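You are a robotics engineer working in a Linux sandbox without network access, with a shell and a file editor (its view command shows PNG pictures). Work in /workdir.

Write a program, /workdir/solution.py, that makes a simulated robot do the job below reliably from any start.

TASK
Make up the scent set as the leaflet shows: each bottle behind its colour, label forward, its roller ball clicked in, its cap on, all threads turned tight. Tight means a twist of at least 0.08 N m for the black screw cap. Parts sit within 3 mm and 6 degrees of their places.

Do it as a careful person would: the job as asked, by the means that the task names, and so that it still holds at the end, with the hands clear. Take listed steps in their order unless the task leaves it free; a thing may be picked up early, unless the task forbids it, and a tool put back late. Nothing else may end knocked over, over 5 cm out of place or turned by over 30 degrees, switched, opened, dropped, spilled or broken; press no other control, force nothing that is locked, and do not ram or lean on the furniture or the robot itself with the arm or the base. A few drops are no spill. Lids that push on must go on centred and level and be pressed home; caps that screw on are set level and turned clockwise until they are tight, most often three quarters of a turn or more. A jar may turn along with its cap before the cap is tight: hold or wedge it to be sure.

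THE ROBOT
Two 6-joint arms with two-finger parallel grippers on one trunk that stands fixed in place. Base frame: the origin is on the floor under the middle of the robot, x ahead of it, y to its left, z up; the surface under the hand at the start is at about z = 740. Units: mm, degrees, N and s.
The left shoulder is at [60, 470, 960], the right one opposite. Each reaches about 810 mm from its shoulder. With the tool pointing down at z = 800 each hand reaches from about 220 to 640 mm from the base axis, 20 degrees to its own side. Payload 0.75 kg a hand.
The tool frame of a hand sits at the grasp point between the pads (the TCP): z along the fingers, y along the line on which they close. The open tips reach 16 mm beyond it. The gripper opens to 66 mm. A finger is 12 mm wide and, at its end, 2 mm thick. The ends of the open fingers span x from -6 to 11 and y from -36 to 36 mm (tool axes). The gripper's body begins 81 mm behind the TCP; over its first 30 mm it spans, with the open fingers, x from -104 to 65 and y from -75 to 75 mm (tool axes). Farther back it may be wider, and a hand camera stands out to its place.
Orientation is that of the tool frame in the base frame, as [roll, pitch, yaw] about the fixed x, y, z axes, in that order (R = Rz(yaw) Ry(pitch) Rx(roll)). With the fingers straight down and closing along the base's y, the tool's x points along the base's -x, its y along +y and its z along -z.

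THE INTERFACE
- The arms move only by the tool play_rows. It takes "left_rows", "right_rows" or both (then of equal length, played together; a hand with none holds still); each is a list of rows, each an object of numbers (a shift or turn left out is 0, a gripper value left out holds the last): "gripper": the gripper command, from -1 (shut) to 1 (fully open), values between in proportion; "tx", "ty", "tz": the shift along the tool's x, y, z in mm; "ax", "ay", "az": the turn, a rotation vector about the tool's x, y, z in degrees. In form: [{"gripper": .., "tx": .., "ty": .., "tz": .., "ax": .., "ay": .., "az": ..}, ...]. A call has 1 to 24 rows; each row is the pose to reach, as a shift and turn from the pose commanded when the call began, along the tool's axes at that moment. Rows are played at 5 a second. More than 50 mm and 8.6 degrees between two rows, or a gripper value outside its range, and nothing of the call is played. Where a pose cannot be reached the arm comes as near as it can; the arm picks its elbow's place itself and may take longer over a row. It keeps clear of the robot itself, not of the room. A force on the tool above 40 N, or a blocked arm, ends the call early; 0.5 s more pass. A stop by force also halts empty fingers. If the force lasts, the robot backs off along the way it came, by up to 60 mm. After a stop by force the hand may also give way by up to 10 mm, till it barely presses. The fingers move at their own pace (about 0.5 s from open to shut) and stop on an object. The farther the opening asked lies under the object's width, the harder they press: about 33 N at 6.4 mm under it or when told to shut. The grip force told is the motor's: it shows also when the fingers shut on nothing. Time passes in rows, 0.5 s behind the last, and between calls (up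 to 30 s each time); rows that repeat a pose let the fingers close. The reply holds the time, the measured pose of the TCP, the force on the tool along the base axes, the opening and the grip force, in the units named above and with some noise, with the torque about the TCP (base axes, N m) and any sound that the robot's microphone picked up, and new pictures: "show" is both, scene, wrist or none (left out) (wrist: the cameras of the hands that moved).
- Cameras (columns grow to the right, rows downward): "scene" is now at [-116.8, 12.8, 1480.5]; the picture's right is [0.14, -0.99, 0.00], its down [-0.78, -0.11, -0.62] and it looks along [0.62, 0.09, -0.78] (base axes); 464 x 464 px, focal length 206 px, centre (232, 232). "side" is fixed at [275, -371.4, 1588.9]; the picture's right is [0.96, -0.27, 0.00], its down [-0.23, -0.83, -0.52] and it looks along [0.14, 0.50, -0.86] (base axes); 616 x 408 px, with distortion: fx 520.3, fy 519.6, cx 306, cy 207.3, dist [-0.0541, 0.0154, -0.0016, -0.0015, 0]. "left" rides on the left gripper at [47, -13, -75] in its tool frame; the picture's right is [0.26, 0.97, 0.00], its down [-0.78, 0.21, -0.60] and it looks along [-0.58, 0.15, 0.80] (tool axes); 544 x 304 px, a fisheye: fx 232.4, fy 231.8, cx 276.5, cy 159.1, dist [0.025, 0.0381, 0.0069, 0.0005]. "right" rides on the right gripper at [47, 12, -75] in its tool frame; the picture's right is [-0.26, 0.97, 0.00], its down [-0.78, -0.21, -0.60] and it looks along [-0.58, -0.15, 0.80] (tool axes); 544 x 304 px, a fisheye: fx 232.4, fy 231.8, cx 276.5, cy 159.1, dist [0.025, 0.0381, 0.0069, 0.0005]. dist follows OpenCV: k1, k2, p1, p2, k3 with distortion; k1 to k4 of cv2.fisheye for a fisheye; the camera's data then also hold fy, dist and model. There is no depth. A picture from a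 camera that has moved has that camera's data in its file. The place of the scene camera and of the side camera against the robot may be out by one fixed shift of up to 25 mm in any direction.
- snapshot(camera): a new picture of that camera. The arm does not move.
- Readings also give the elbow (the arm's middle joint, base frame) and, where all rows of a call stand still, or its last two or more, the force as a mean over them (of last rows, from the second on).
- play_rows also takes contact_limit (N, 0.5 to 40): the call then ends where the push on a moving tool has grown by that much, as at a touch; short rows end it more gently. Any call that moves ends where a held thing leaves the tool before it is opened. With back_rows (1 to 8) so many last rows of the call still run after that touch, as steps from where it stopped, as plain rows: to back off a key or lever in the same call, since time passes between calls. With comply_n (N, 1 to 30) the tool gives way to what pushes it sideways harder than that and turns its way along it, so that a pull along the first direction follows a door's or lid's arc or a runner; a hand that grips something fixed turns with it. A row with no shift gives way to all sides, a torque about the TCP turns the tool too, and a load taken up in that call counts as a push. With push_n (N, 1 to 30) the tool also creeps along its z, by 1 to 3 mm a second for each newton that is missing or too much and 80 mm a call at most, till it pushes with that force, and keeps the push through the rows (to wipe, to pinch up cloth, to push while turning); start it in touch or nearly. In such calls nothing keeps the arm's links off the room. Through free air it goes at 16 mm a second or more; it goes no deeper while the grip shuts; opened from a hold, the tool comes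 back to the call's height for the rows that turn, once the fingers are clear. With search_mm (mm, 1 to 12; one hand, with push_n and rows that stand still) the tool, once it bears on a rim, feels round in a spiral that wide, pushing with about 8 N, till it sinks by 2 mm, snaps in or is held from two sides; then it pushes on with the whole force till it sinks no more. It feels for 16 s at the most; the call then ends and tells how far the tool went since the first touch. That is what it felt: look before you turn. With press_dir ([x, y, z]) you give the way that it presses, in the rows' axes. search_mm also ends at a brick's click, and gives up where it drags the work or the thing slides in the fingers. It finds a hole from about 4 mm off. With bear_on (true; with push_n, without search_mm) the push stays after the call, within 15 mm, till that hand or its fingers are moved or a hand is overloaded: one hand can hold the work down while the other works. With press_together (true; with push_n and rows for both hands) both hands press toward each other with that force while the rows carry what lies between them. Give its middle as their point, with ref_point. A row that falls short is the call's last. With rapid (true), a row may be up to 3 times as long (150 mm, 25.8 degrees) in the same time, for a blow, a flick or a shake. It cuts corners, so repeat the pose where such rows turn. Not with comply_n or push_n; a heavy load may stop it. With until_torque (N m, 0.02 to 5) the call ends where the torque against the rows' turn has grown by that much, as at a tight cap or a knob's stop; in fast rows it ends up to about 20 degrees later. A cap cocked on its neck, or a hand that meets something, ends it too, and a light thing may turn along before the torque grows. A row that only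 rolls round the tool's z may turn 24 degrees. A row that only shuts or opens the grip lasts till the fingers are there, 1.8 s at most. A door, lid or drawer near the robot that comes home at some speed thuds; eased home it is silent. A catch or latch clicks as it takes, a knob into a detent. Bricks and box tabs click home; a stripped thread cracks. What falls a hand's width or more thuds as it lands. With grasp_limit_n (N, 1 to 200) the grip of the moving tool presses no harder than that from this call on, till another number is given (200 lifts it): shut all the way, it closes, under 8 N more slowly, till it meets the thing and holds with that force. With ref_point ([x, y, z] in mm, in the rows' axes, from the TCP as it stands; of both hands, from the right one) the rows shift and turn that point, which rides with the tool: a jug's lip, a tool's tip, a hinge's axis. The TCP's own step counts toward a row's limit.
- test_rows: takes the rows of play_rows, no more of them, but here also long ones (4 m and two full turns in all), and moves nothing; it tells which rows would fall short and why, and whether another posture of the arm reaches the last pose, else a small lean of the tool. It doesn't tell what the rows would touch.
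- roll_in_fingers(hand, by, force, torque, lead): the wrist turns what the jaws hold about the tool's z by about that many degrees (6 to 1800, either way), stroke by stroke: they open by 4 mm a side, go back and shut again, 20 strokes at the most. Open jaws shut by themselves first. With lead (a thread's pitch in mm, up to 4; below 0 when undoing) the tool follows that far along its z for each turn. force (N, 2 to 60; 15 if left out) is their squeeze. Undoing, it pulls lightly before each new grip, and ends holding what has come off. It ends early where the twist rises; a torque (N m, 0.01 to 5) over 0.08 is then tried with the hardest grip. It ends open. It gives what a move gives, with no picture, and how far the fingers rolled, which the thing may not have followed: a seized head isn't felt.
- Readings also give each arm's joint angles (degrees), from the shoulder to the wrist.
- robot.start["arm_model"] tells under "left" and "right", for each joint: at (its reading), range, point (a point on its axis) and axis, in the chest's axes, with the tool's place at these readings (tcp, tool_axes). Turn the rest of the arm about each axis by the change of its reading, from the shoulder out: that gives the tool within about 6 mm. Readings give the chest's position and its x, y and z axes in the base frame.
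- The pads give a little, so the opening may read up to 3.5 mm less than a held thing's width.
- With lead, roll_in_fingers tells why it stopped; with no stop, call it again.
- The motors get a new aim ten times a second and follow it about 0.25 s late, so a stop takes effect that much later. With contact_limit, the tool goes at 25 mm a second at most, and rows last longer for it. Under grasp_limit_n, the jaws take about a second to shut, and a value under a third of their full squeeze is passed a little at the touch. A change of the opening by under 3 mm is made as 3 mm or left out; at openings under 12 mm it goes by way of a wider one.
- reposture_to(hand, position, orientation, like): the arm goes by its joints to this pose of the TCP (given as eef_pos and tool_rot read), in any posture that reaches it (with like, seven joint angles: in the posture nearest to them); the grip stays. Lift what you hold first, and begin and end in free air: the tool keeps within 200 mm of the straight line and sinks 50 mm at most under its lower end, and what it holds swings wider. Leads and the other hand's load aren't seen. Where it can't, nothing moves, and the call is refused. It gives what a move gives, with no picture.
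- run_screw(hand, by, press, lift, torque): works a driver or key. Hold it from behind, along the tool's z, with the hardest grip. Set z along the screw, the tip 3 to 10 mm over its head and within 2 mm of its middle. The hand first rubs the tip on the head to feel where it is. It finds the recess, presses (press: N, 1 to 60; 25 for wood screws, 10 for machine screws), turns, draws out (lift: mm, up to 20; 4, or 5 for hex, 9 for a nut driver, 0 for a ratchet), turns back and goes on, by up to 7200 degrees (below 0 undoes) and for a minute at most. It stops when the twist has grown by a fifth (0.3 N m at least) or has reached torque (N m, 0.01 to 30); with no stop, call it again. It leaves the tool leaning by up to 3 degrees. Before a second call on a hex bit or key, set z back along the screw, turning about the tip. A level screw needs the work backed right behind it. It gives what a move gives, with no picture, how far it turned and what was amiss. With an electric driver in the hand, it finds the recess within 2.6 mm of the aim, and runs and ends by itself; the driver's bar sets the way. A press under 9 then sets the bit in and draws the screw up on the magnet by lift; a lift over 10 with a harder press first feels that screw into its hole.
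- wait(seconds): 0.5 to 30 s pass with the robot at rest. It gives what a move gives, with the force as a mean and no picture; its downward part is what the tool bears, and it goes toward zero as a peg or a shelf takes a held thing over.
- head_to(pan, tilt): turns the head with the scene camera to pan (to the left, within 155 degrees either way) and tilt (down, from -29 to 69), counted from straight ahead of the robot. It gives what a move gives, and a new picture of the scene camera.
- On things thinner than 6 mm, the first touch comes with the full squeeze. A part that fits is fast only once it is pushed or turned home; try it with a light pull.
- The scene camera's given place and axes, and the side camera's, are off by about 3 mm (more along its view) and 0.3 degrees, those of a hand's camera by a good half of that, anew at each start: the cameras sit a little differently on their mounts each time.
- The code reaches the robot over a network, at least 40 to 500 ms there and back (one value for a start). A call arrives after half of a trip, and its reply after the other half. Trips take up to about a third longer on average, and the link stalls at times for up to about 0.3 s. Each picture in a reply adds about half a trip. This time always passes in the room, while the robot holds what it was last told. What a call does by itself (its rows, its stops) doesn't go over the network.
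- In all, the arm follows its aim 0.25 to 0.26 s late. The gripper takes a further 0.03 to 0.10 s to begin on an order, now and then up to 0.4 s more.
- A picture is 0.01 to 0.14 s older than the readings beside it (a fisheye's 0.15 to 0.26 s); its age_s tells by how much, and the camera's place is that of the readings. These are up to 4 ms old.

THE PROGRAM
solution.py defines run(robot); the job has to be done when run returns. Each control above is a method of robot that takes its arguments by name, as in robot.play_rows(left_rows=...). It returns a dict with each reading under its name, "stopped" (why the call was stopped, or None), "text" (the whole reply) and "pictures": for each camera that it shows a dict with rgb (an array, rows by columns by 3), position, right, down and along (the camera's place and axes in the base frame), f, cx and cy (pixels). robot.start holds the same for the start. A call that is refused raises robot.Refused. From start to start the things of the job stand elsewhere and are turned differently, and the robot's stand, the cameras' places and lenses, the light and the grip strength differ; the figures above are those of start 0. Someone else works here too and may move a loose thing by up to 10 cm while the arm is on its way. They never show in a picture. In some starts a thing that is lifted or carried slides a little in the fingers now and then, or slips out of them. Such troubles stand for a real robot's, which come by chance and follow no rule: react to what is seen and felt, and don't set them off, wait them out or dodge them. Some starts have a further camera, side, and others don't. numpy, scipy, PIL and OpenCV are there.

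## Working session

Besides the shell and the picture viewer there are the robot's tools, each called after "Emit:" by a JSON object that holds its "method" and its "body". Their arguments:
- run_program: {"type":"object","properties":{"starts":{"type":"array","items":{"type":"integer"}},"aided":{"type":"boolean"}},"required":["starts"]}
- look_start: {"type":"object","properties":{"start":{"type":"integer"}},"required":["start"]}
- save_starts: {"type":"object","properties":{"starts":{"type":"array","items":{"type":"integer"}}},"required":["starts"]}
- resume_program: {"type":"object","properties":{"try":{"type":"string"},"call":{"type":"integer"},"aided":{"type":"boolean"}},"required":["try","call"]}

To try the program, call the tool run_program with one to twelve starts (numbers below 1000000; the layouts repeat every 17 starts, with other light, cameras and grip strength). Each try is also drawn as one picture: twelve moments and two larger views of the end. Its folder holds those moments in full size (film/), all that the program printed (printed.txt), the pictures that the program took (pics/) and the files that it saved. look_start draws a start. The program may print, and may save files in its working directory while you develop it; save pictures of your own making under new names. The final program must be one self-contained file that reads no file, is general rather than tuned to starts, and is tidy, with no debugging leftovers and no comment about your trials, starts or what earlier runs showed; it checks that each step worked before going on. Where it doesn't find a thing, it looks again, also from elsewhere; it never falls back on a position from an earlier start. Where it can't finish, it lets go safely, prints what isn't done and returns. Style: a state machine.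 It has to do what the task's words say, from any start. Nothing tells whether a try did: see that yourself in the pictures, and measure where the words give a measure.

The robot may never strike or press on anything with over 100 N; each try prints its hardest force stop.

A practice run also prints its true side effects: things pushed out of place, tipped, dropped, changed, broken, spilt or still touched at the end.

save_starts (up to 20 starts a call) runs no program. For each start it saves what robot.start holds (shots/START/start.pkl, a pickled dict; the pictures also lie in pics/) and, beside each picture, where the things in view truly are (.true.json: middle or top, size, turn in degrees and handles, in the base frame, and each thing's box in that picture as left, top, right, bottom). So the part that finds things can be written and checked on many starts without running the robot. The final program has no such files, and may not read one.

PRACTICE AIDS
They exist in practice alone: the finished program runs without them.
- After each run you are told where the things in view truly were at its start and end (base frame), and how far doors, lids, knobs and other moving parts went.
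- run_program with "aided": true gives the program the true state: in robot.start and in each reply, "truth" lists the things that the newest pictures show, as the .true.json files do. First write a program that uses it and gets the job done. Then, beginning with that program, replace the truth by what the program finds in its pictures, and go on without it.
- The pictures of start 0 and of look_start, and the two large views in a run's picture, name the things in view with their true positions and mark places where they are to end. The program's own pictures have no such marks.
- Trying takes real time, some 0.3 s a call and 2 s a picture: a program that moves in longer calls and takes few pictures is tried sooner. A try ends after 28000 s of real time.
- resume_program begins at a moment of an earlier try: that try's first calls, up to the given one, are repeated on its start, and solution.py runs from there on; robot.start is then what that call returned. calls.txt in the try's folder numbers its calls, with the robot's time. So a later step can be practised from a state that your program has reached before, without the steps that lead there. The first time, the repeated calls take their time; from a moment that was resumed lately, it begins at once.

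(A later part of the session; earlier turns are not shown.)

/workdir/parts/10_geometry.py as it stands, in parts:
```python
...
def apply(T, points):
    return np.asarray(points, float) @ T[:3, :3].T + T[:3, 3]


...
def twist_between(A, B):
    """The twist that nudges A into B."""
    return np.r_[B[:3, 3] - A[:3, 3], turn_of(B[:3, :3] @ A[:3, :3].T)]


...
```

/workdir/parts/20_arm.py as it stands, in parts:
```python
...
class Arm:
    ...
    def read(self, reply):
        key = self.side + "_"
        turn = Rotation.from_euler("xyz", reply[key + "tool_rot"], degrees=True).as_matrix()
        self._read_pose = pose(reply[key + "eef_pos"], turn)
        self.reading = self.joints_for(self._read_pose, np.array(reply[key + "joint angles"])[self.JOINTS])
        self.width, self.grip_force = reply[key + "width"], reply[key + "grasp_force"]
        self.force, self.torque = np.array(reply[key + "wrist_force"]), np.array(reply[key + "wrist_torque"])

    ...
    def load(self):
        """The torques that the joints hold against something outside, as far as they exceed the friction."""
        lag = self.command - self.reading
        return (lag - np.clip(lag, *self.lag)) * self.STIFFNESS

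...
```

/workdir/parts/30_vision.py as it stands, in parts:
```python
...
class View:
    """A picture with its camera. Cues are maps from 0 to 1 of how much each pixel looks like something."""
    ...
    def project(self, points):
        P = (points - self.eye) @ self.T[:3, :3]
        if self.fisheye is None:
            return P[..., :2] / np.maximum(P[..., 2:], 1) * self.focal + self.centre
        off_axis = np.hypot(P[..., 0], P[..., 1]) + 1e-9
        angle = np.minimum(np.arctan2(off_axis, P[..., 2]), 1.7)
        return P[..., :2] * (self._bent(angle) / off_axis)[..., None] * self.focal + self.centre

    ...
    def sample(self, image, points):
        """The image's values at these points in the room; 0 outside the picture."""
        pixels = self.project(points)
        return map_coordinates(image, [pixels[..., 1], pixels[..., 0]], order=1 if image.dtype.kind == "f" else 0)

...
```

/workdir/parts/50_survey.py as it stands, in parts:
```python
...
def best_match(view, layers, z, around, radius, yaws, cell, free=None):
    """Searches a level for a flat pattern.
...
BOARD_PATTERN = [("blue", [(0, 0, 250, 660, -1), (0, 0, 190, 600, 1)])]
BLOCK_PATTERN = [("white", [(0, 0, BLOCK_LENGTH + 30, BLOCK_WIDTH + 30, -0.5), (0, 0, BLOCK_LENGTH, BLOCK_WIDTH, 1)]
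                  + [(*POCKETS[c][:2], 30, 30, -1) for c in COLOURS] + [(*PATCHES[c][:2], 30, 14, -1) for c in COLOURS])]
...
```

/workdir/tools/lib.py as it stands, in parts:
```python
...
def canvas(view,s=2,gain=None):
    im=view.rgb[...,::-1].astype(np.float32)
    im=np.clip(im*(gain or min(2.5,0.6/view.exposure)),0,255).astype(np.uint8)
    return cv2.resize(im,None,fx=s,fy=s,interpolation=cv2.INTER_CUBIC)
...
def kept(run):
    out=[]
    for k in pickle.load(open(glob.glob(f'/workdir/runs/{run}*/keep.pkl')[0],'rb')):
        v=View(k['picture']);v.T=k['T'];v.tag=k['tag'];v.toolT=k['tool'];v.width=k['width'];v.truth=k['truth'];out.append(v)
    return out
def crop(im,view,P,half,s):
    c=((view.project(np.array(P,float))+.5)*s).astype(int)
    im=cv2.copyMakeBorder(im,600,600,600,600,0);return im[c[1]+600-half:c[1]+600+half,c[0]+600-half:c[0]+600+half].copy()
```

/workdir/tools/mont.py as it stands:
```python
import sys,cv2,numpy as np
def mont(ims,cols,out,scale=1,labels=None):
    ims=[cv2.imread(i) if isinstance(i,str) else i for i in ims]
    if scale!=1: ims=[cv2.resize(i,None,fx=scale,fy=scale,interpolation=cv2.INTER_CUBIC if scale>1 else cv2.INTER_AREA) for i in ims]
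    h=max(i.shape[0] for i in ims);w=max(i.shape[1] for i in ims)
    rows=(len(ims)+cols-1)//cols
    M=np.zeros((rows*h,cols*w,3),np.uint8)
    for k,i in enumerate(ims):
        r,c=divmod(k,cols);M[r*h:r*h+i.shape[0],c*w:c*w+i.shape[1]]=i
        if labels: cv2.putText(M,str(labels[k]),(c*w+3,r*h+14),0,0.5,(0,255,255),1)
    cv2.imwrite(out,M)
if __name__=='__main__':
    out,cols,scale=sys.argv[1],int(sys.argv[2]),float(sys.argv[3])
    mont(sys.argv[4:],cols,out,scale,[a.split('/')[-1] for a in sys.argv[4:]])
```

Emit:
{"method": "run_program", "body": {"starts": [4,6,7,8,9,10,13,14,15,16], "aided": true}}

```text
start 4: the program ran to its end; ended at 74 s after 36 calls; force stops 0; side effects: none; picture: runs/010_start4/film.png
truly, at the start (base frame, mm): marble tester block middle [399.0, 129.0, 769.0], turned 166.0 degrees; pink scent bottle middle [400.0, 340.0, 790.0], turned -92.0 degrees; green scent bottle middle [497.0, 274.0, 790.0], turned -80.0 degrees; purple scent bottle middle [396.0, 247.0, 790.0], turned 171.0 degrees; orange scent bottle middle [490.0, 348.0, 790.0], turned -89.0 degrees; roller ball middle [419.0, -90.0, 768.0], turned -85.0 degrees; black screw cap middle [407.0, -158.0, 765.0], turned 68.0 degrees; roller ball middle [463.0, -86.0, 768.0], turned -85.0 degrees; black screw cap middle [472.0, -178.0, 766.0], turned 131.0 degrees; roller ball middle [507.0, -82.0, 768.0], turned -85.0 degrees; black screw cap middle [516.0, -146.0, 769.0], turned -85.0 degrees; roller ball middle [550.0, -78.0, 768.0], turned -85.0 degrees; black screw cap middle [567.0, -154.0, 769.0], turned -85.0 degrees; blue work board middle [468.0, 95.0, 752.0], turned -85.0 degrees
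truly, at the end (base frame, mm): marble tester block middle [399.0, 129.0, 769.0], turned 166.0 degrees; pink scent bottle middle [400.0, 340.0, 790.0], turned -92.0 degrees; green scent bottle middle [497.0, 274.0, 790.0], turned -80.0 degrees; purple scent bottle middle [396.0, 247.0, 790.0], turned 171.0 degrees; orange scent bottle middle [490.0, 348.0, 790.0], turned -89.0 degrees; roller ball middle [419.0, -90.0, 768.0], turned -85.0 degrees; black screw cap middle [407.0, -158.0, 765.0], turned 68.0 degrees; roller ball middle [463.0, -86.0, 768.0], turned -85.0 degrees; black screw cap middle [472.0, -178.0, 766.0], turned 131.0 degrees; roller ball middle [507.0, -82.0, 768.0], turned -85.0 degrees; black screw cap middle [516.0, -146.0, 769.0], turned -85.0 degrees; roller ball middle [550.0, -78.0, 768.0], turned -85.0 degrees; black screw cap middle [567.0, -154.0, 769.0], turned -85.0 degrees; towel middle [607.0, 546.0, 766.0], its own corners [[621.0, 454.0, 743.0], [669.0, 547.0, 743.0], [649.0, 663.0, 743.0], [561.0, 464.0, 773.0]], 20% lying open; blue work board middle [468.0, 95.0, 752.0], turned -85.0 degrees

start 6: the program ran to its end; ended at 71 s after 34 calls; force stops 0; side effects: none; picture: runs/010_start6/film.png
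truly, at the start (base frame, mm): marble tester block middle [462.0, 129.0, 770.0], turned 72.0 degrees; pink scent bottle middle [407.0, 361.0, 790.0], turned -91.0 degrees; green scent bottle middle [504.0, 297.0, 790.0], turned -79.0 degrees; purple scent bottle middle [415.0, 287.0, 790.0], turned -75.0 degrees; orange scent bottle middle [496.0, 371.0, 790.0], turned -88.0 degrees; roller ball middle [432.0, -68.0, 768.0], turned -84.0 degrees; black screw cap middle [431.0, -153.0, 765.0], turned -122.0 degrees; roller ball middle [476.0, -64.0, 768.0], turned -84.0 degrees; black screw cap middle [484.0, -159.0, 765.0], turned 80.0 degrees; roller ball middle [520.0, -59.0, 768.0], turned -84.0 degrees; black screw cap middle [530.0, -123.0, 769.0], turned -84.0 degrees; roller ball middle [564.0, -54.0, 768.0], turned -84.0 degrees; black screw cap middle [581.0, -130.0, 769.0], turned -84.0 degrees; blue work board middle [479.0, 118.0, 752.0], turned -84.0 degrees; scent set leaflet middle [706.0, 162.0, 873.0], turned -89.0 degrees
truly, at the end (base frame, mm): marble tester block middle [462.0, 129.0, 770.0], turned 72.0 degrees; pink scent bottle middle [407.0, 361.0, 790.0], turned -91.0 degrees; green scent bottle middle [504.0, 297.0, 790.0], turned -79.0 degrees; purple scent bottle middle [415.0, 287.0, 790.0], turned -75.0 degrees; orange scent bottle middle [496.0, 371.0, 790.0], turned -88.0 degrees; roller ball middle [432.0, -68.0, 768.0], turned -84.0 degrees; black screw cap middle [431.0, -153.0, 765.0], turned -122.0 degrees; roller ball middle [476.0, -64.0, 768.0], turned -84.0 degrees; black screw cap middle [484.0, -159.0, 765.0], turned 80.0 degrees; roller ball middle [520.0, -59.0, 768.0], turned -84.0 degrees; black screw cap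 middle [530.0, -123.0, 769.0], turned -84.0 degrees; roller ball middle [564.0, -54.0, 768.0], turned -84.0 degrees; black screw cap middle [581.0, -130.0, 769.0], turned -84.0 degrees; towel middle [610.0, 571.0, 766.0], its own corners [[626.0, 479.0, 743.0], [672.0, 572.0, 743.0], [650.0, 688.0, 743.0], [566.0, 488.0, 773.0]], 20% lying open; blue work board middle [479.0, 118.0, 752.0], turned -84.0 degrees

start 7: the program ran to its end; ended at 63 s after 29 calls; force stops 0; side effects: none; picture: runs/010_start7/film.png
truly, at the start (base frame, mm): marble tester block middle [436.0, 141.0, 767.0], turned -60.0 degrees; pink scent bottle middle [486.0, 367.0, 790.0], turned -95.0 degrees; green scent bottle middle [578.0, 295.0, 790.0], turned -83.0 degrees; purple scent bottle middle [488.0, 292.0, 790.0], turned -79.0 degrees; orange scent bottle middle [590.0, 353.0, 790.0], turned -12.0 degrees; roller ball middle [479.0, -64.0, 768.0], turned -88.0 degrees; black screw cap middle [472.0, -129.0, 769.0], turned -88.0 degrees; roller ball middle [523.0, -62.0, 768.0], turned -88.0 degrees; black screw cap middle [523.0, -139.0, 769.0], turned -88.0 degrees; roller ball middle [567.0, -61.0, 768.0], turned -88.0 degrees; black screw cap middle [572.0, -126.0, 769.0], turned -88.0 degrees; roller ball middle [611.0, -59.0, 768.0], turned -88.0 degrees; black screw cap middle [623.0, -136.0, 769.0], turned -88.0 degrees; blue work board middle [539.0, 118.0, 752.0], turned -88.0 degrees
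truly, at the end (base frame, mm): marble tester block middle [436.0, 141.0, 767.0], turned -60.0 degrees; pink scent bottle middle [486.0, 367.0, 790.0], turned -95.0 degrees; green scent bottle middle [578.0, 295.0, 790.0], turned -83.0 degrees; purple scent bottle middle [488.0, 292.0, 790.0], turned -79.0 degrees; orange scent bottle middle [590.0, 353.0, 790.0], turned -12.0 degrees; roller ball middle [479.0, -64.0, 768.0], turned -88.0 degrees; black screw cap middle [472.0, -129.0, 769.0], turned -88.0 degrees; roller ball middle [523.0, -62.0, 768.0], turned -88.0 degrees; black screw cap middle [523.0, -139.0, 769.0], turned -88.0 degrees; roller ball middle [567.0, -61.0, 768.0], turned -88.0 degrees; black screw cap middle [572.0, -126.0, 769.0], turned -88.0 degrees; roller ball middle [611.0, -59.0, 768.0], turned -88.0 degrees; black screw cap middle [623.0, -136.0, 769.0], turned -88.0 degrees

start 8: the program ran to its end; ended at 55 s after 29 calls; force stops 0; side effects: none; picture: runs/010_start8/film.png
truly, at the start (base frame, mm): marble tester block middle [445.0, 129.0, 769.0], turned -163.0 degrees; pink scent bottle middle [419.0, 330.0, 790.0], turned -93.0 degrees; green scent bottle middle [514.0, 242.0, 790.0], turned 88.0 degrees; purple scent bottle middle [425.0, 255.0, 790.0], turned -77.0 degrees; orange scent bottle middle [489.0, 346.0, 790.0], turned -26.0 degrees; roller ball middle [432.0, -100.0, 768.0], turned -86.0 degrees; black screw cap middle [428.0, -166.0, 769.0], turned -86.0 degrees; roller ball middle [475.0, -97.0, 768.0], turned -86.0 degrees; black screw cap middle [478.0, -174.0, 769.0], turned -86.0 degrees; roller ball middle [519.0, -93.0, 768.0], turned -86.0 degrees; black screw cap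 middle [527.0, -158.0, 769.0], turned -86.0 degrees; roller ball middle [563.0, -90.0, 768.0], turned -86.0 degrees; black screw cap middle [578.0, -166.0, 769.0], turned -86.0 degrees; blue work board middle [484.0, 84.0, 752.0], turned -86.0 degrees; scent set leaflet middle [694.0, 73.0, 873.0], turned -85.0 degrees
truly, at the end (base frame, mm): marble tester block middle [445.0, 129.0, 769.0], turned -163.0 degrees; pink scent bottle middle [419.0, 330.0, 790.0], turned -93.0 degrees; green scent bottle middle [514.0, 242.0, 790.0], turned 88.0 degrees; purple scent bottle middle [425.0, 255.0, 790.0], turned -77.0 degrees; orange scent bottle middle [489.0, 346.0, 790.0], turned -26.0 degrees; roller ball middle [432.0, -100.0, 768.0], turned -86.0 degrees; black screw cap middle [428.0, -166.0, 769.0], turned -86.0 degrees; roller ball middle [475.0, -97.0, 768.0], turned -86.0 degrees; black screw cap middle [478.0, -174.0, 769.0], turned -86.0 degrees; roller ball middle [519.0, -93.0, 768.0], turned -86.0 degrees; black screw cap middle [527.0, -158.0, 769.0], turned -86.0 degrees; roller ball middle [563.0, -90.0, 768.0], turned -86.0 degrees; black screw cap middle [578.0, -166.0, 769.0], turned -86.0 degrees; towel middle [629.0, 533.0, 766.0], its own corners [[642.0, 441.0, 743.0], [691.0, 533.0, 743.0], [673.0, 649.0, 743.0], [582.0, 452.0, 773.0]], 20% lying open

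start 9: the program ran to its end; ended at 65 s after 34 calls; force stops 0; side effects: none; picture: runs/010_start9/film.png
truly, at the start (base frame, mm): marble tester block middle [422.0, 7.0, 769.0], turned -5.0 degrees; pink scent bottle middle [381.0, 345.0, 790.0], turned -91.0 degrees; green scent bottle middle [478.0, 280.0, 790.0], turned -79.0 degrees; purple scent bottle middle [389.0, 271.0, 790.0], turned -75.0 degrees; orange scent bottle middle [469.0, 370.0, 790.0], turned -116.0 degrees; roller ball middle [403.0, -85.0, 768.0], turned -84.0 degrees; black screw cap middle [383.0, -155.0, 765.0], turned -171.0 degrees; roller ball middle [447.0, -80.0, 768.0], turned -84.0 degrees; black screw cap middle [452.0, -157.0, 769.0], turned -84.0 degrees; roller ball middle [491.0, -76.0, 768.0], turned -84.0 degrees; black screw cap middle [501.0, -140.0, 769.0], turned -84.0 degrees; roller ball middle [535.0, -71.0, 768.0], turned -84.0 degrees; black screw cap middle [551.0, -147.0, 769.0], turned -84.0 degrees; blue work board middle [451.0, 101.0, 752.0], turned -84.0 degrees; scent set leaflet middle [691.0, 106.0, 873.0], turned -81.0 degrees
truly, at the end (base frame, mm): marble tester block middle [422.0, 7.0, 769.0], turned -5.0 degrees; pink scent bottle middle [381.0, 345.0, 790.0], turned -91.0 degrees; green scent bottle middle [478.0, 280.0, 790.0], turned -79.0 degrees; purple scent bottle middle [389.0, 271.0, 790.0], turned -75.0 degrees; orange scent bottle middle [469.0, 370.0, 790.0], turned -116.0 degrees; roller ball middle [403.0, -85.0, 768.0], turned -84.0 degrees; black screw cap middle [383.0, -155.0, 765.0], turned -171.0 degrees; roller ball middle [447.0, -80.0, 768.0], turned -84.0 degrees; black screw cap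 middle [452.0, -157.0, 769.0], turned -84.0 degrees; roller ball middle [491.0, -76.0, 768.0], turned -84.0 degrees; black screw cap middle [501.0, -140.0, 769.0], turned -84.0 degrees; roller ball middle [535.0, -71.0, 768.0], turned -84.0 degrees; black screw cap middle [551.0, -147.0, 769.0], turned -84.0 degrees; towel middle [586.0, 553.0, 766.0], its own corners [[601.0, 461.0, 743.0], [648.0, 554.0, 743.0], [627.0, 670.0, 743.0], [541.0, 470.0, 773.0]], 20% lying open; blue work board middle [451.0, 101.0, 752.0], turned -84.0 degrees

start 10: the program ran to its end; ended at 69 s after 34 calls; force stops 0; side effects: none; picture: runs/010_start10/film.png
truly, at the start (base frame, mm): marble tester block middle [469.0, 46.0, 769.0], turned -163.0 degrees; pink scent bottle middle [471.0, 305.0, 790.0], turned -100.0 degrees; green scent bottle middle [538.0, 225.0, 790.0], turned -162.0 degrees; purple scent bottle middle [467.0, 230.0, 790.0], turned -84.0 degrees; orange scent bottle middle [544.0, 319.0, 790.0], turned -75.0 degrees; roller ball middle [425.0, -123.0, 768.0], turned -93.0 degrees; black screw cap middle [412.0, -187.0, 769.0], turned -93.0 degrees; roller ball middle [469.0, -126.0, 768.0], turned -93.0 degrees; black screw cap middle [462.0, -202.0, 769.0], turned -93.0 degrees; roller ball middle [513.0, -128.0, 768.0], turned -93.0 degrees; black screw cap middle [520.0, -205.0, 765.0], turned -153.0 degrees; roller ball middle [557.0, -131.0, 768.0], turned -93.0 degrees; black screw cap middle [561.0, -208.0, 769.0], turned -93.0 degrees; blue work board middle [502.0, 53.0, 752.0], turned -93.0 degrees; yellow t-shirt middle [695.0, -425.0, 778.0], its own corners (two of the hem, then the upper outer ends) [[778.0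, -421.0, 745.0], [706.0, -429.0, 745.0], [657.0, -320.0, 745.0], [749.0, -502.0, 745.0]], the middle of its top edge [612.0, -395.0, 747.0], 20% lying open; white washing tub middle [700.0, -415.0, 775.0], turned 87.0 degrees
truly, at the end (base frame, mm): marble tester block middle [469.0, 46.0, 769.0], turned -163.0 degrees; pink scent bottle middle [471.0, 305.0, 790.0], turned -100.0 degrees; green scent bottle middle [538.0, 225.0, 790.0], turned -162.0 degrees; purple scent bottle middle [467.0, 230.0, 790.0], turned -84.0 degrees; orange scent bottle middle [544.0, 319.0, 790.0], turned -75.0 degrees; roller ball middle [425.0, -123.0, 768.0], turned -93.0 degrees; black screw cap middle [412.0, -187.0, 769.0], turned -93.0 degrees; roller ball middle [469.0, -126.0, 768.0], turned -93.0 degrees; black screw cap middle [462.0, -202.0, 769.0], turned -93.0 degrees; roller ball middle [513.0, -128.0, 768.0], turned -93.0 degrees; black screw cap middle [520.0, -205.0, 765.0], turned -153.0 degrees; roller ball middle [557.0, -131.0, 768.0], turned -93.0 degrees; black screw cap middle [561.0, -208.0, 769.0], turned -93.0 degrees; yellow t-shirt middle [695.0, -425.0, 778.0], its own corners (two of the hem, then the upper outer ends) [[778.0, -421.0, 745.0], [706.0, -429.0, 745.0], [657.0, -320.0, 745.0], [749.0, -502.0, 745.0]], the middle of its top edge [612.0, -395.0, 747.0], 20% lying open; white washing tub middle [700.0, -415.0, 775.0], turned 87.0 degrees; towel middle [706.0, 478.0, 766.0], its own corners [[707.0, 385.0, 743.0], [768.0, 469.0, 743.0], [765.0, 587.0, 743.0], [649.0, 403.0, 773.0]], 20% lying open

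start 13: the program ran to its end; ended at 68 s after 34 calls; force stops 0; side effects: none; picture: runs/010_start13/film.png
truly, at the start (base frame, mm): marble tester block middle [455.0, -31.0, 769.0], turned 1.0 degrees; pink scent bottle middle [402.0, 323.0, 790.0], turned -93.0 degrees; green scent bottle middle [497.0, 255.0, 790.0], turned -81.0 degrees; purple scent bottle middle [407.0, 248.0, 790.0], turned -77.0 degrees; orange scent bottle middle [491.0, 330.0, 790.0], turned -90.0 degrees; roller ball middle [411.0, -107.0, 768.0], turned -86.0 degrees; black screw cap middle [407.0, -173.0, 769.0], turned -86.0 degrees; roller ball middle [455.0, -104.0, 768.0], turned -86.0 degrees; black screw cap middle [463.0, -189.0, 765.0], turned 172.0 degrees; roller ball middle [499.0, -101.0, 768.0], turned -86.0 degrees; black screw cap middle [507.0, -166.0, 769.0], turned -86.0 degrees; roller ball middle [543.0, -98.0, 768.0], turned -86.0 degrees; black screw cap middle [557.0, -174.0, 769.0], turned -86.0 degrees; blue work board middle [464.0, 77.0, 752.0], turned -86.0 degrees; yellow t-shirt middle [718.0, -371.0, 778.0], its own corners (two of the hem, then the upper outer ends) [[800.0, -357.0, 745.0], [730.0, -374.0, 745.0], [667.0, -272.0, 745.0], [781.0, -441.0, 745.0]], the middle of its top edge [632.0, -353.0, 747.0], 20% lying open; white washing tub middle [721.0, -361.0, 775.0], turned 94.0 degrees
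truly, at the end (base frame, mm): marble tester block middle [455.0, -31.0, 769.0], turned 1.0 degrees; pink scent bottle middle [402.0, 323.0, 790.0], turned -93.0 degrees; green scent bottle middle [497.0, 255.0, 790.0], turned -81.0 degrees; purple scent bottle middle [407.0, 248.0, 790.0], turned -77.0 degrees; orange scent bottle middle [491.0, 330.0, 790.0], turned -90.0 degrees; roller ball middle [411.0, -107.0, 768.0], turned -86.0 degrees; black screw cap middle [407.0, -173.0, 769.0], turned -86.0 degrees; roller ball middle [455.0, -104.0, 768.0], turned -86.0 degrees; black screw cap middle [463.0, -189.0, 765.0], turned 172.0 degrees; roller ball middle [499.0, -101.0, 768.0], turned -86.0 degrees; black screw cap middle [507.0, -166.0, 769.0], turned -86.0 degrees; roller ball middle [543.0, -98.0, 768.0], turned -86.0 degrees; black screw cap middle [557.0, -174.0, 769.0], turned -86.0 degrees; towel middle [612.0, 525.0, 766.0], its own corners [[625.0, 433.0, 743.0], [674.0, 524.0, 743.0], [657.0, 641.0, 743.0], [565.0, 443.0, 773.0]], 20% lying open

start 14: the program ran to its end; ended at 54 s after 29 calls; force stops 0; side effects: none; picture: runs/010_start14/film.png
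truly, at the start (base frame, mm): marble tester block middle [396.0, 85.0, 769.0], turned -130.0 degrees; pink scent bottle middle [418.0, 311.0, 790.0], turned -93.0 degrees; green scent bottle middle [519.0, 241.0, 790.0], turned -85.0 degrees; purple scent bottle middle [417.0, 236.0, 790.0], turned 41.0 degrees; orange scent bottle middle [504.0, 322.0, 790.0], turned -158.0 degrees; roller ball middle [394.0, -83.0, 761.0], turned 141.0 degrees; black screw cap middle [396.0, -178.0, 769.0], turned -90.0 degrees; roller ball middle [450.0, -113.0, 768.0], turned -90.0 degrees; black screw cap middle [446.0, -190.0, 769.0], turned -90.0 degrees; roller ball middle [494.0, -114.0, 768.0], turned -90.0 degrees; black screw cap middle [496.0, -179.0, 769.0], turned -90.0 degrees; roller ball middle [538.0, -114.0, 768.0], turned -90.0 degrees; black screw cap middle [546.0, -191.0, 769.0], turned -90.0 degrees; blue work board middle [473.0, 66.0, 752.0], turned -90.0 degrees; scent set leaflet middle [698.0, 42.0, 873.0], turned -95.0 degrees
truly, at the end (base frame, mm): marble tester block middle [396.0, 85.0, 769.0], turned -130.0 degrees; pink scent bottle middle [418.0, 311.0, 790.0], turned -93.0 degrees; green scent bottle middle [519.0, 241.0, 790.0], turned -85.0 degrees; purple scent bottle middle [417.0, 236.0, 790.0], turned 41.0 degrees; orange scent bottle middle [504.0, 322.0, 790.0], turned -158.0 degrees; roller ball middle [394.0, -83.0, 761.0], turned 141.0 degrees; black screw cap middle [396.0, -178.0, 769.0], turned -90.0 degrees; roller ball middle [450.0, -113.0, 768.0], turned -90.0 degrees; black screw cap middle [446.0, -190.0, 769.0], turned -90.0 degrees; roller ball middle [494.0, -114.0, 768.0], turned -90.0 degrees; black screw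 cap middle [496.0, -179.0, 769.0], turned -90.0 degrees; roller ball middle [538.0, -114.0, 768.0], turned -90.0 degrees; black screw cap middle [546.0, -191.0, 769.0], turned -90.0 degrees; towel middle [654.0, 502.0, 766.0], its own corners [[660.0, 409.0, 743.0], [716.0, 496.0, 743.0], [708.0, 614.0, 743.0], [601.0, 424.0, 773.0]], 20% lying open; yellow t-shirt middle [691.0, -400.0, 778.0], its own corners (two of the hem, then the upper outer ends) [[774.0, -392.0, 745.0], [703.0, -404.0, 745.0], [648.0, -297.0, 745.0], [749.0, -474.0, 745.0]], the middle of its top edge [607.0, -375.0, 747.0], 20% lying open; white washing tub middle [695.0, -390.0, 775.0], turned 90.0 degrees

start 15: the program ran to its end; ended at 72 s after 35 calls; force stops 0; side effects: none; picture: runs/010_start15/film.png
truly, at the start (base frame, mm): marble tester block middle [365.0, 122.0, 768.0], turned -59.0 degrees; pink scent bottle middle [394.0, 374.0, 790.0], turned -91.0 degrees; green scent bottle middle [492.0, 310.0, 790.0], turned -79.0 degrees; purple scent bottle middle [402.0, 300.0, 790.0], turned -75.0 degrees; orange scent bottle middle [483.0, 384.0, 790.0], turned -88.0 degrees; roller ball middle [421.0, -56.0, 768.0], turned -84.0 degrees; black screw cap middle [419.0, -121.0, 769.0], turned -84.0 degrees; roller ball middle [465.0, -51.0, 768.0], turned -84.0 degrees; black screw cap middle [470.0, -127.0, 769.0], turned -84.0 degrees; roller ball middle [509.0, -46.0, 768.0], turned -84.0 degrees; black screw cap middle [519.0, -110.0, 769.0], turned -84.0 degrees; roller ball middle [552.0, -41.0, 768.0], turned -84.0 degrees; black screw cap middle [586.0, -134.0, 765.0], turned -105.0 degrees; blue work board middle [466.0, 131.0, 752.0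], turned -84.0 degrees; scent set leaflet middle [686.0, 182.0, 873.0], turned -85.0 degrees
truly, at the end (base frame, mm): marble tester block middle [365.0, 122.0, 768.0], turned -59.0 degrees; pink scent bottle middle [394.0, 374.0, 790.0], turned -91.0 degrees; green scent bottle middle [492.0, 310.0, 790.0], turned -79.0 degrees; purple scent bottle middle [402.0, 300.0, 790.0], turned -75.0 degrees; orange scent bottle middle [483.0, 384.0, 790.0], turned -88.0 degrees; roller ball middle [421.0, -56.0, 768.0], turned -84.0 degrees; black screw cap middle [419.0, -121.0, 769.0], turned -84.0 degrees; roller ball middle [465.0, -51.0, 768.0], turned -84.0 degrees; black screw cap middle [470.0, -127.0, 769.0], turned -84.0 degrees; roller ball middle [509.0, -46.0, 768.0], turned -84.0 degrees; black screw cap middle [519.0, -110.0, 769.0], turned -84.0 degrees; roller ball middle [552.0, -41.0, 768.0], turned -84.0 degrees; black screw cap middle [586.0, -134.0, 765.0], turned -105.0 degrees; towel middle [596.0, 584.0, 766.0], its own corners [[612.0, 493.0, 743.0], [658.0, 586.0, 743.0], [636.0, 702.0, 743.0], [552.0, 501.0, 773.0]], 20% lying open; blue work board middle [466.0, 131.0, 752.0], turned -84.0 degrees

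start 16: the program ran to its end; ended at 64 s after 29 calls; force stops 0; side effects: none; picture: runs/010_start16/film.png
truly, at the start (base frame, mm): marble tester block middle [432.0, 160.0, 769.0], turned -121.0 degrees; pink scent bottle middle [468.0, 393.0, 790.0], turned -98.0 degrees; green scent bottle middle [561.0, 304.0, 790.0], turned 115.0 degrees; purple scent bottle middle [467.0, 318.0, 790.0], turned -82.0 degrees; orange scent bottle middle [558.0, 391.0, 790.0], turned -95.0 degrees; roller ball middle [438.0, -37.0, 768.0], turned -91.0 degrees; black screw cap middle [427.0, -101.0, 769.0], turned -91.0 degrees; roller ball middle [482.0, -38.0, 768.0], turned -91.0 degrees; black screw cap middle [477.0, -115.0, 769.0], turned -91.0 degrees; roller ball middle [526.0, -39.0, 768.0], turned -91.0 degrees; black screw cap middle [527.0, -104.0, 769.0], turned -91.0 degrees; roller ball middle [570.0, -40.0, 768.0], turned -91.0 degrees; black screw cap middle [577.0, -117.0, 769.0], turned -91.0 degrees; blue work board middle [508.0, 142.0, 752.0], turned -91.0 degrees
truly, at the end (base frame, mm): marble tester block middle [432.0, 160.0, 769.0], turned -121.0 degrees; pink scent bottle middle [468.0, 393.0, 790.0], turned -98.0 degrees; green scent bottle middle [561.0, 304.0, 790.0], turned 115.0 degrees; purple scent bottle middle [467.0, 318.0, 790.0], turned -82.0 degrees; orange scent bottle middle [558.0, 391.0, 790.0], turned -95.0 degrees; roller ball middle [438.0, -37.0, 768.0], turned -91.0 degrees; black screw cap middle [427.0, -101.0, 769.0], turned -91.0 degrees; roller ball middle [482.0, -38.0, 768.0], turned -91.0 degrees; black screw cap middle [477.0, -115.0, 769.0], turned -91.0 degrees; roller ball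 middle [526.0, -39.0, 768.0], turned -91.0 degrees; black screw cap middle [527.0, -104.0, 769.0], turned -91.0 degrees; roller ball middle [570.0, -40.0, 768.0], turned -91.0 degrees; black screw cap middle [577.0, -117.0, 769.0], turned -91.0 degrees; blue work board middle [508.0, 142.0, 752.0], turned -91.0 degrees
```

```bash
cd /workdir; for d in runs/010*; do echo $d; sed 's/np.float64//g; s/\(\.[0-9][0-9]\)[0-9]*/\1/g' $d/out.txt | cut -c1-60 | paste -sd' ' | sed "s/\[[^]]*\]//g; s/'b[a-z]*': //g" | cut -c1-260; done
```

```text
runs/010_start10
 0.49 0.41  {(0.99), (0.90)}  {(0.97), (0.79)}  {(0.98), (0.72)}  {(0.84)}   {(0.71)}   {(0.77)}   {(0.97), (0.74)}  {(0.96), (0.76)}  {(0.93), (0.87)}  {(0.65)}   {(0.83)}   {(0.73)} 
runs/010_start13
 0.52 0.39  {(0.97), (0.85)}  {(0.95), (0.91)}  {(0.99), (0.55)}  {(0.74)}   {(0.76)}   {(0.77)}   {(0.97), (0.89)}  {(0.95), (0.81)}  {(0.96), (0.78)}  {(0.6)}   {(0.84)}   {(0.69)} 
runs/010_start14
 0.55 0.57  {(1.0), (0.74)}  {(0.99), (0.77)}  {(0.99), (0.83)}  {(0.78)}   {(0.76)}   {(0.64)}   {(1.0), (0.7)}  {(0.98), (0.43)}  {(0.99), (0.86)}  {(0.72)}   {(0.90)}   {(0.84)} 
runs/010_start15
 0.55 0.46  {(1.0), (0.76)}  {(0.98), (0.84)}  {(0.93), (0.54)}  {(0.80)}   {(0.74)}   {(0.74)}   {(0.97), (0.57)}  {(0.95), (0.56)}  {(0.97), (0.78)}  {(0.60)}   {(0.88)}   {(0.82)} 
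runs/010_start16
 0.53 0.51  {(0.99), (0.69)}  {(0.99), (0.63)}  {(0.99), (0.85)}  {(0.70)}   {(0.84)}   {(0.75)}   {(0.99), (0.51)}  {(0.99), (0.48)}  {(0.93), (0.67)}  {(0.73)}   {(0.91)}   {(0.89)} 
runs/010_start4
 0.47 0.42  {(1.0), (0.74)}  {(0.99), (0.76)}  {(0.98), (0.87)}  {(0.80)}   {(0.73)}   {(0.69)}   {(0.95), (0.62)}  {(0.98), (0.43)}  {(0.93), (0.83)}  {(0.79)}   {(0.84)}   {(0.75)} 
runs/010_start6
 0.41 0.40  {(0.49), (0.72)}   {(0.49), (0.85)}   {(0.40), (0.45)}   {(0.30)}   {(0.10)}   {(0.0)}   {(0.97), (0.79)}  {(0.98), (0.77)}  {(0.99), (0.79)}  {(0.81)}   {(0.82)}   {(0.76)} 
runs/010_start7
 0.50 0.54  {(1.0), (0.66)}  {(0.98), (0.51)}  {(0.96), (0.89)}  {(0.68)}   {(0.8)}   {(0.81)}   {(0.95), (0.59)}  {(0.95), (0.62)}  {(0.97), (0.73)}  {(0.69)}   {(0.87)}   {(0.91)} 
runs/010_start8
 0.41 0.28  {(0.97), (0.78)}  {(0.94), (0.83)}  {(0.97), (0.74)}  {(0.75)}   {(0.7)}   {(0.76)}   {(0.89), (0.70)}  {(0.95), (0.50)}  {(0.87), (0.79)}  {(0.67)}   {(0.80)}   {(0.84)} 
runs/010_start9
 0.32 0.06  {(0.98), (0.83)}  {(0.99), (0.94)}  {(0.96), (0.62)}  {(0.80)}   {(0.65)}   {(0.81)}   {(0.98), (0.76)}  {(0.98), (0.71)}  {(0.96), (0.86)}  {(0.74)}   {(0.82)}   {(0.73)} 
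```

```bash
cd /workdir; cat > /tmp/t.py <<'EOF'
exec(open('/workdir/tools/lib.py').read())
ims=[];lab=[]
for n in(4,6,9,10,13,15):
    for v in kept(f'010_start{n}'):
        if v.tag=='lying':
            im=canvas(v,2,gain=1.0/v.exposure);ims.append(crop(im,v,apply(v.toolT,[-30,0,62]),110,2));lab.append(n)
for n in (9,8):
    st,log=pickle.load(open(f'runs/010_start{n}/log.pkl','rb'))
    v=View([d for k,kw,d in log if k=='snapshot'][0]['pictures']['scene']);ims.append(crop(canvas(v,3),v,[430,60,780],110,3));lab.append(n)
    print(v.exposure,v.saturation[tuple(v.project(np.array([422,-25 if n==9 else 129,787.]))[::-1].astype(int))])
mont(ims,7,'v/a.png',1,lab)
V=kept('010_start6');mont([canvas(v,1) for v in V[:1]+V[3:6]+V[9:12]]+[canvas(v,1) for v in kept('010_start9')[9:11]],3,'v/b.png')
EOF
python3 /tmp/t.py
```

```text
0.46227145195007324 0.050183028
0.5377051830291748 0.12590913
```

View /workdir/v/a.png

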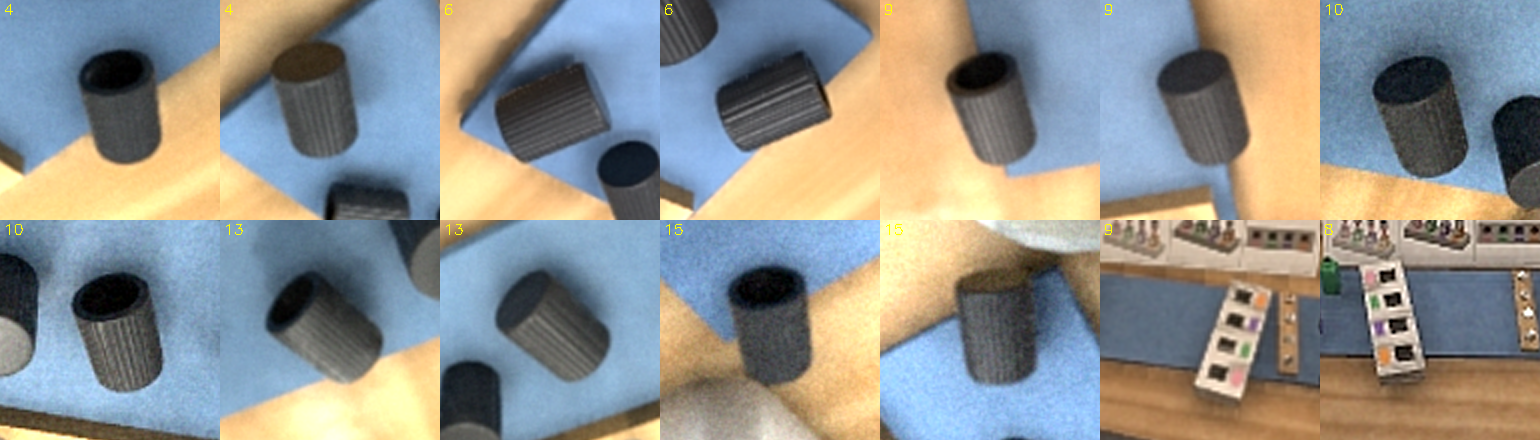

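View /workdir/v/b.png

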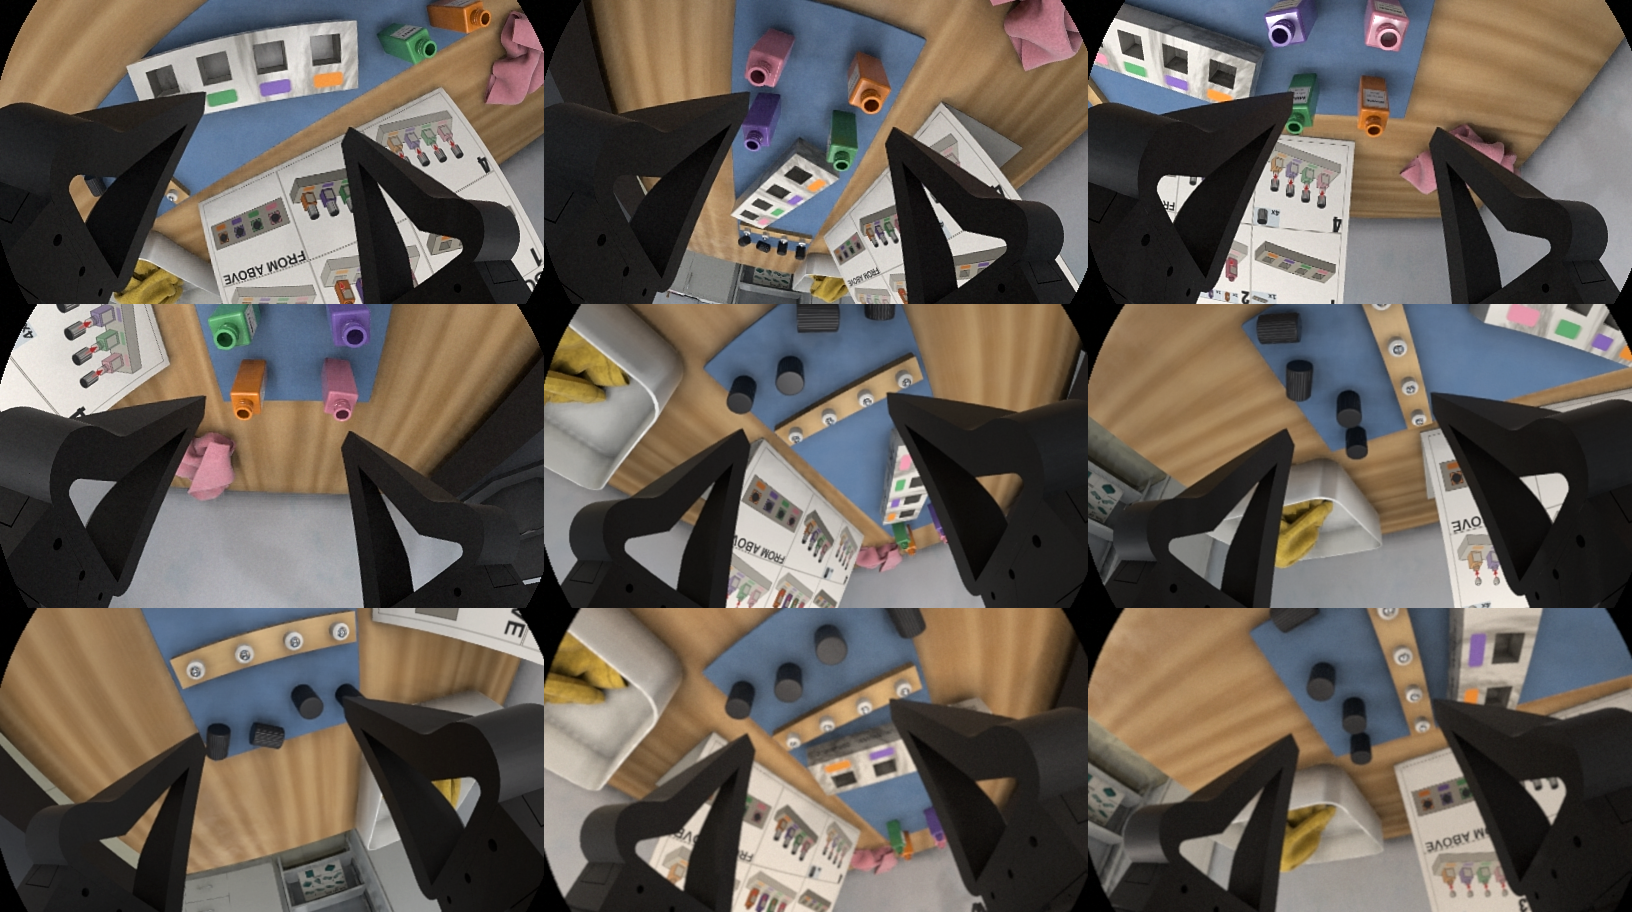

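```bash
cd /workdir; cat > /tmp/t.py <<'EOF'
exec(open('/workdir/tools/lib.py').read())
for n in (4,6,7,8,9,10,13,14,15,16):
    st,log=pickle.load(open(f'runs/010_start{n}/log.pkl','rb'))
    P,_=pickle.load(open(f'runs/010_start{n}/survey.pkl','rb'))
    v=View([d for k,kw,d in log if k=='snapshot'][0]['pictures']['scene'])
    K,s2=best_match(v,BLOCK_PATTERN,787,(430,70),230,np.arange(0,360,5),4)
    B,sc=best_match(v,BOARD_PATTERN,753,(480,70),200,np.arange(-30,31,2),6)
    V=kept(f'010_start{n}');out=[]
    for w,T,Bd in((v,K,B),(V[0],P['block'],P['board']),(V[6],P['block'],P['board'])):
        pts=apply(T,[[x,y,0] for x in(-55,0,55) for y in np.arange(-26,27,4)]);pb=apply(Bd,[[x,y,0] for x in np.arange(-80,81,10) for y in np.arange(-150,150,10)])
        f=lambda im,p:np.median(w.sample(im,p)[w.sample(w.free,p)>0])
        out.append('blk S%.2f V%.2f brd H%.0f S%.2f V%.2f e%.2f|'%(f(w.saturation,pts),f(w.value,pts),f(w.hue,pb),f(w.saturation,pb),f(w.value,pb),w.exposure))
    print(n,round(s2,2),*out,twist_between(K,P['block'])[[0,1,5]])
EOF
python3 /tmp/t.py
```

```text
4 0.42 blk S0.10 V0.62 brd H210 S0.33 V0.41 e0.45| blk S0.06 V0.80 brd H209 S0.35 V0.55 e0.56| blk S0.06 V0.78 brd H210 S0.36 V0.56 e0.56| [ 10.57 -10.4    0.86]
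6 0.4 blk S0.05 V0.74 brd H212 S0.25 V0.52 e0.53| blk S0.04 V0.51 brd H213 S0.28 V0.54 e0.54| blk S0.06 V0.73 brd H213 S0.36 V0.51 e0.51| [-10.93  -7.42  -2.64]
7 0.54 blk S0.09 V0.58 brd H212 S0.34 V0.39 e0.42| blk S0.08 V0.58 brd H210 S0.35 V0.42 e0.48| blk S0.04 V0.66 brd H210 S0.40 V0.50 e0.47| [11.53  2.24 -4.89]
8 0.28 blk S0.15 V0.72 brd H214 S0.27 V0.47 e0.54| blk S0.09 V0.61 brd H212 S0.33 V0.52 e0.60| blk S0.06 V0.76 brd H212 S0.36 V0.56 e0.57| [-6.32  0.83 -3.73]
9 0.06 blk S0.20 V0.65 brd H212 S0.24 V0.38 e0.46| blk S0.07 V0.88 brd H208 S0.33 V0.61 e0.70| blk S0.14 V0.74 brd H211 S0.26 V0.59 e0.62| [ -2.23 -10.67   0.31]
10 0.41 blk S0.09 V0.78 brd H210 S0.34 V0.55 e0.56| blk S0.07 V0.84 brd H209 S0.33 V0.57 e0.60| blk S0.12 V0.88 brd H208 S0.30 V0.57 e0.60| [-15.13   2.08   0.6 ]
13 0.4 blk S0.07 V0.55 brd H207 S0.39 V0.37 e0.38| blk S0.13 V0.60 brd H209 S0.29 V0.43 e0.51| blk S0.13 V0.68 brd H59 S0.24 V0.44 e0.49| [ -3.79 -15.7    0.26]
14 0.57 blk S0.05 V0.69 brd H216 S0.44 V0.52 e0.45| blk S0.04 V0.78 brd H214 S0.42 V0.60 e0.54| blk S0.01 V0.54 brd H215 S0.41 V0.58 e0.54| [ 5.19 -6.66 -0.23]
15 0.47 blk S0.02 V0.87 brd H212 S0.37 V0.60 e0.58| blk S0.02 V0.40 brd H214 S0.41 V0.51 e0.51| blk S0.03 V0.63 brd H212 S0.39 V0.49 e0.46| [14.82  2.6  -4.25]
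16 0.52 blk S0.04 V0.60 brd H212 S0.42 V0.44 e0.35| blk S0.12 V0.73 brd H213 S0.30 V0.50 e0.54| blk S0.11 V0.73 brd H211 S0.33 V0.51 e0.54| [ 5.11 -9.14 -1.17]
```

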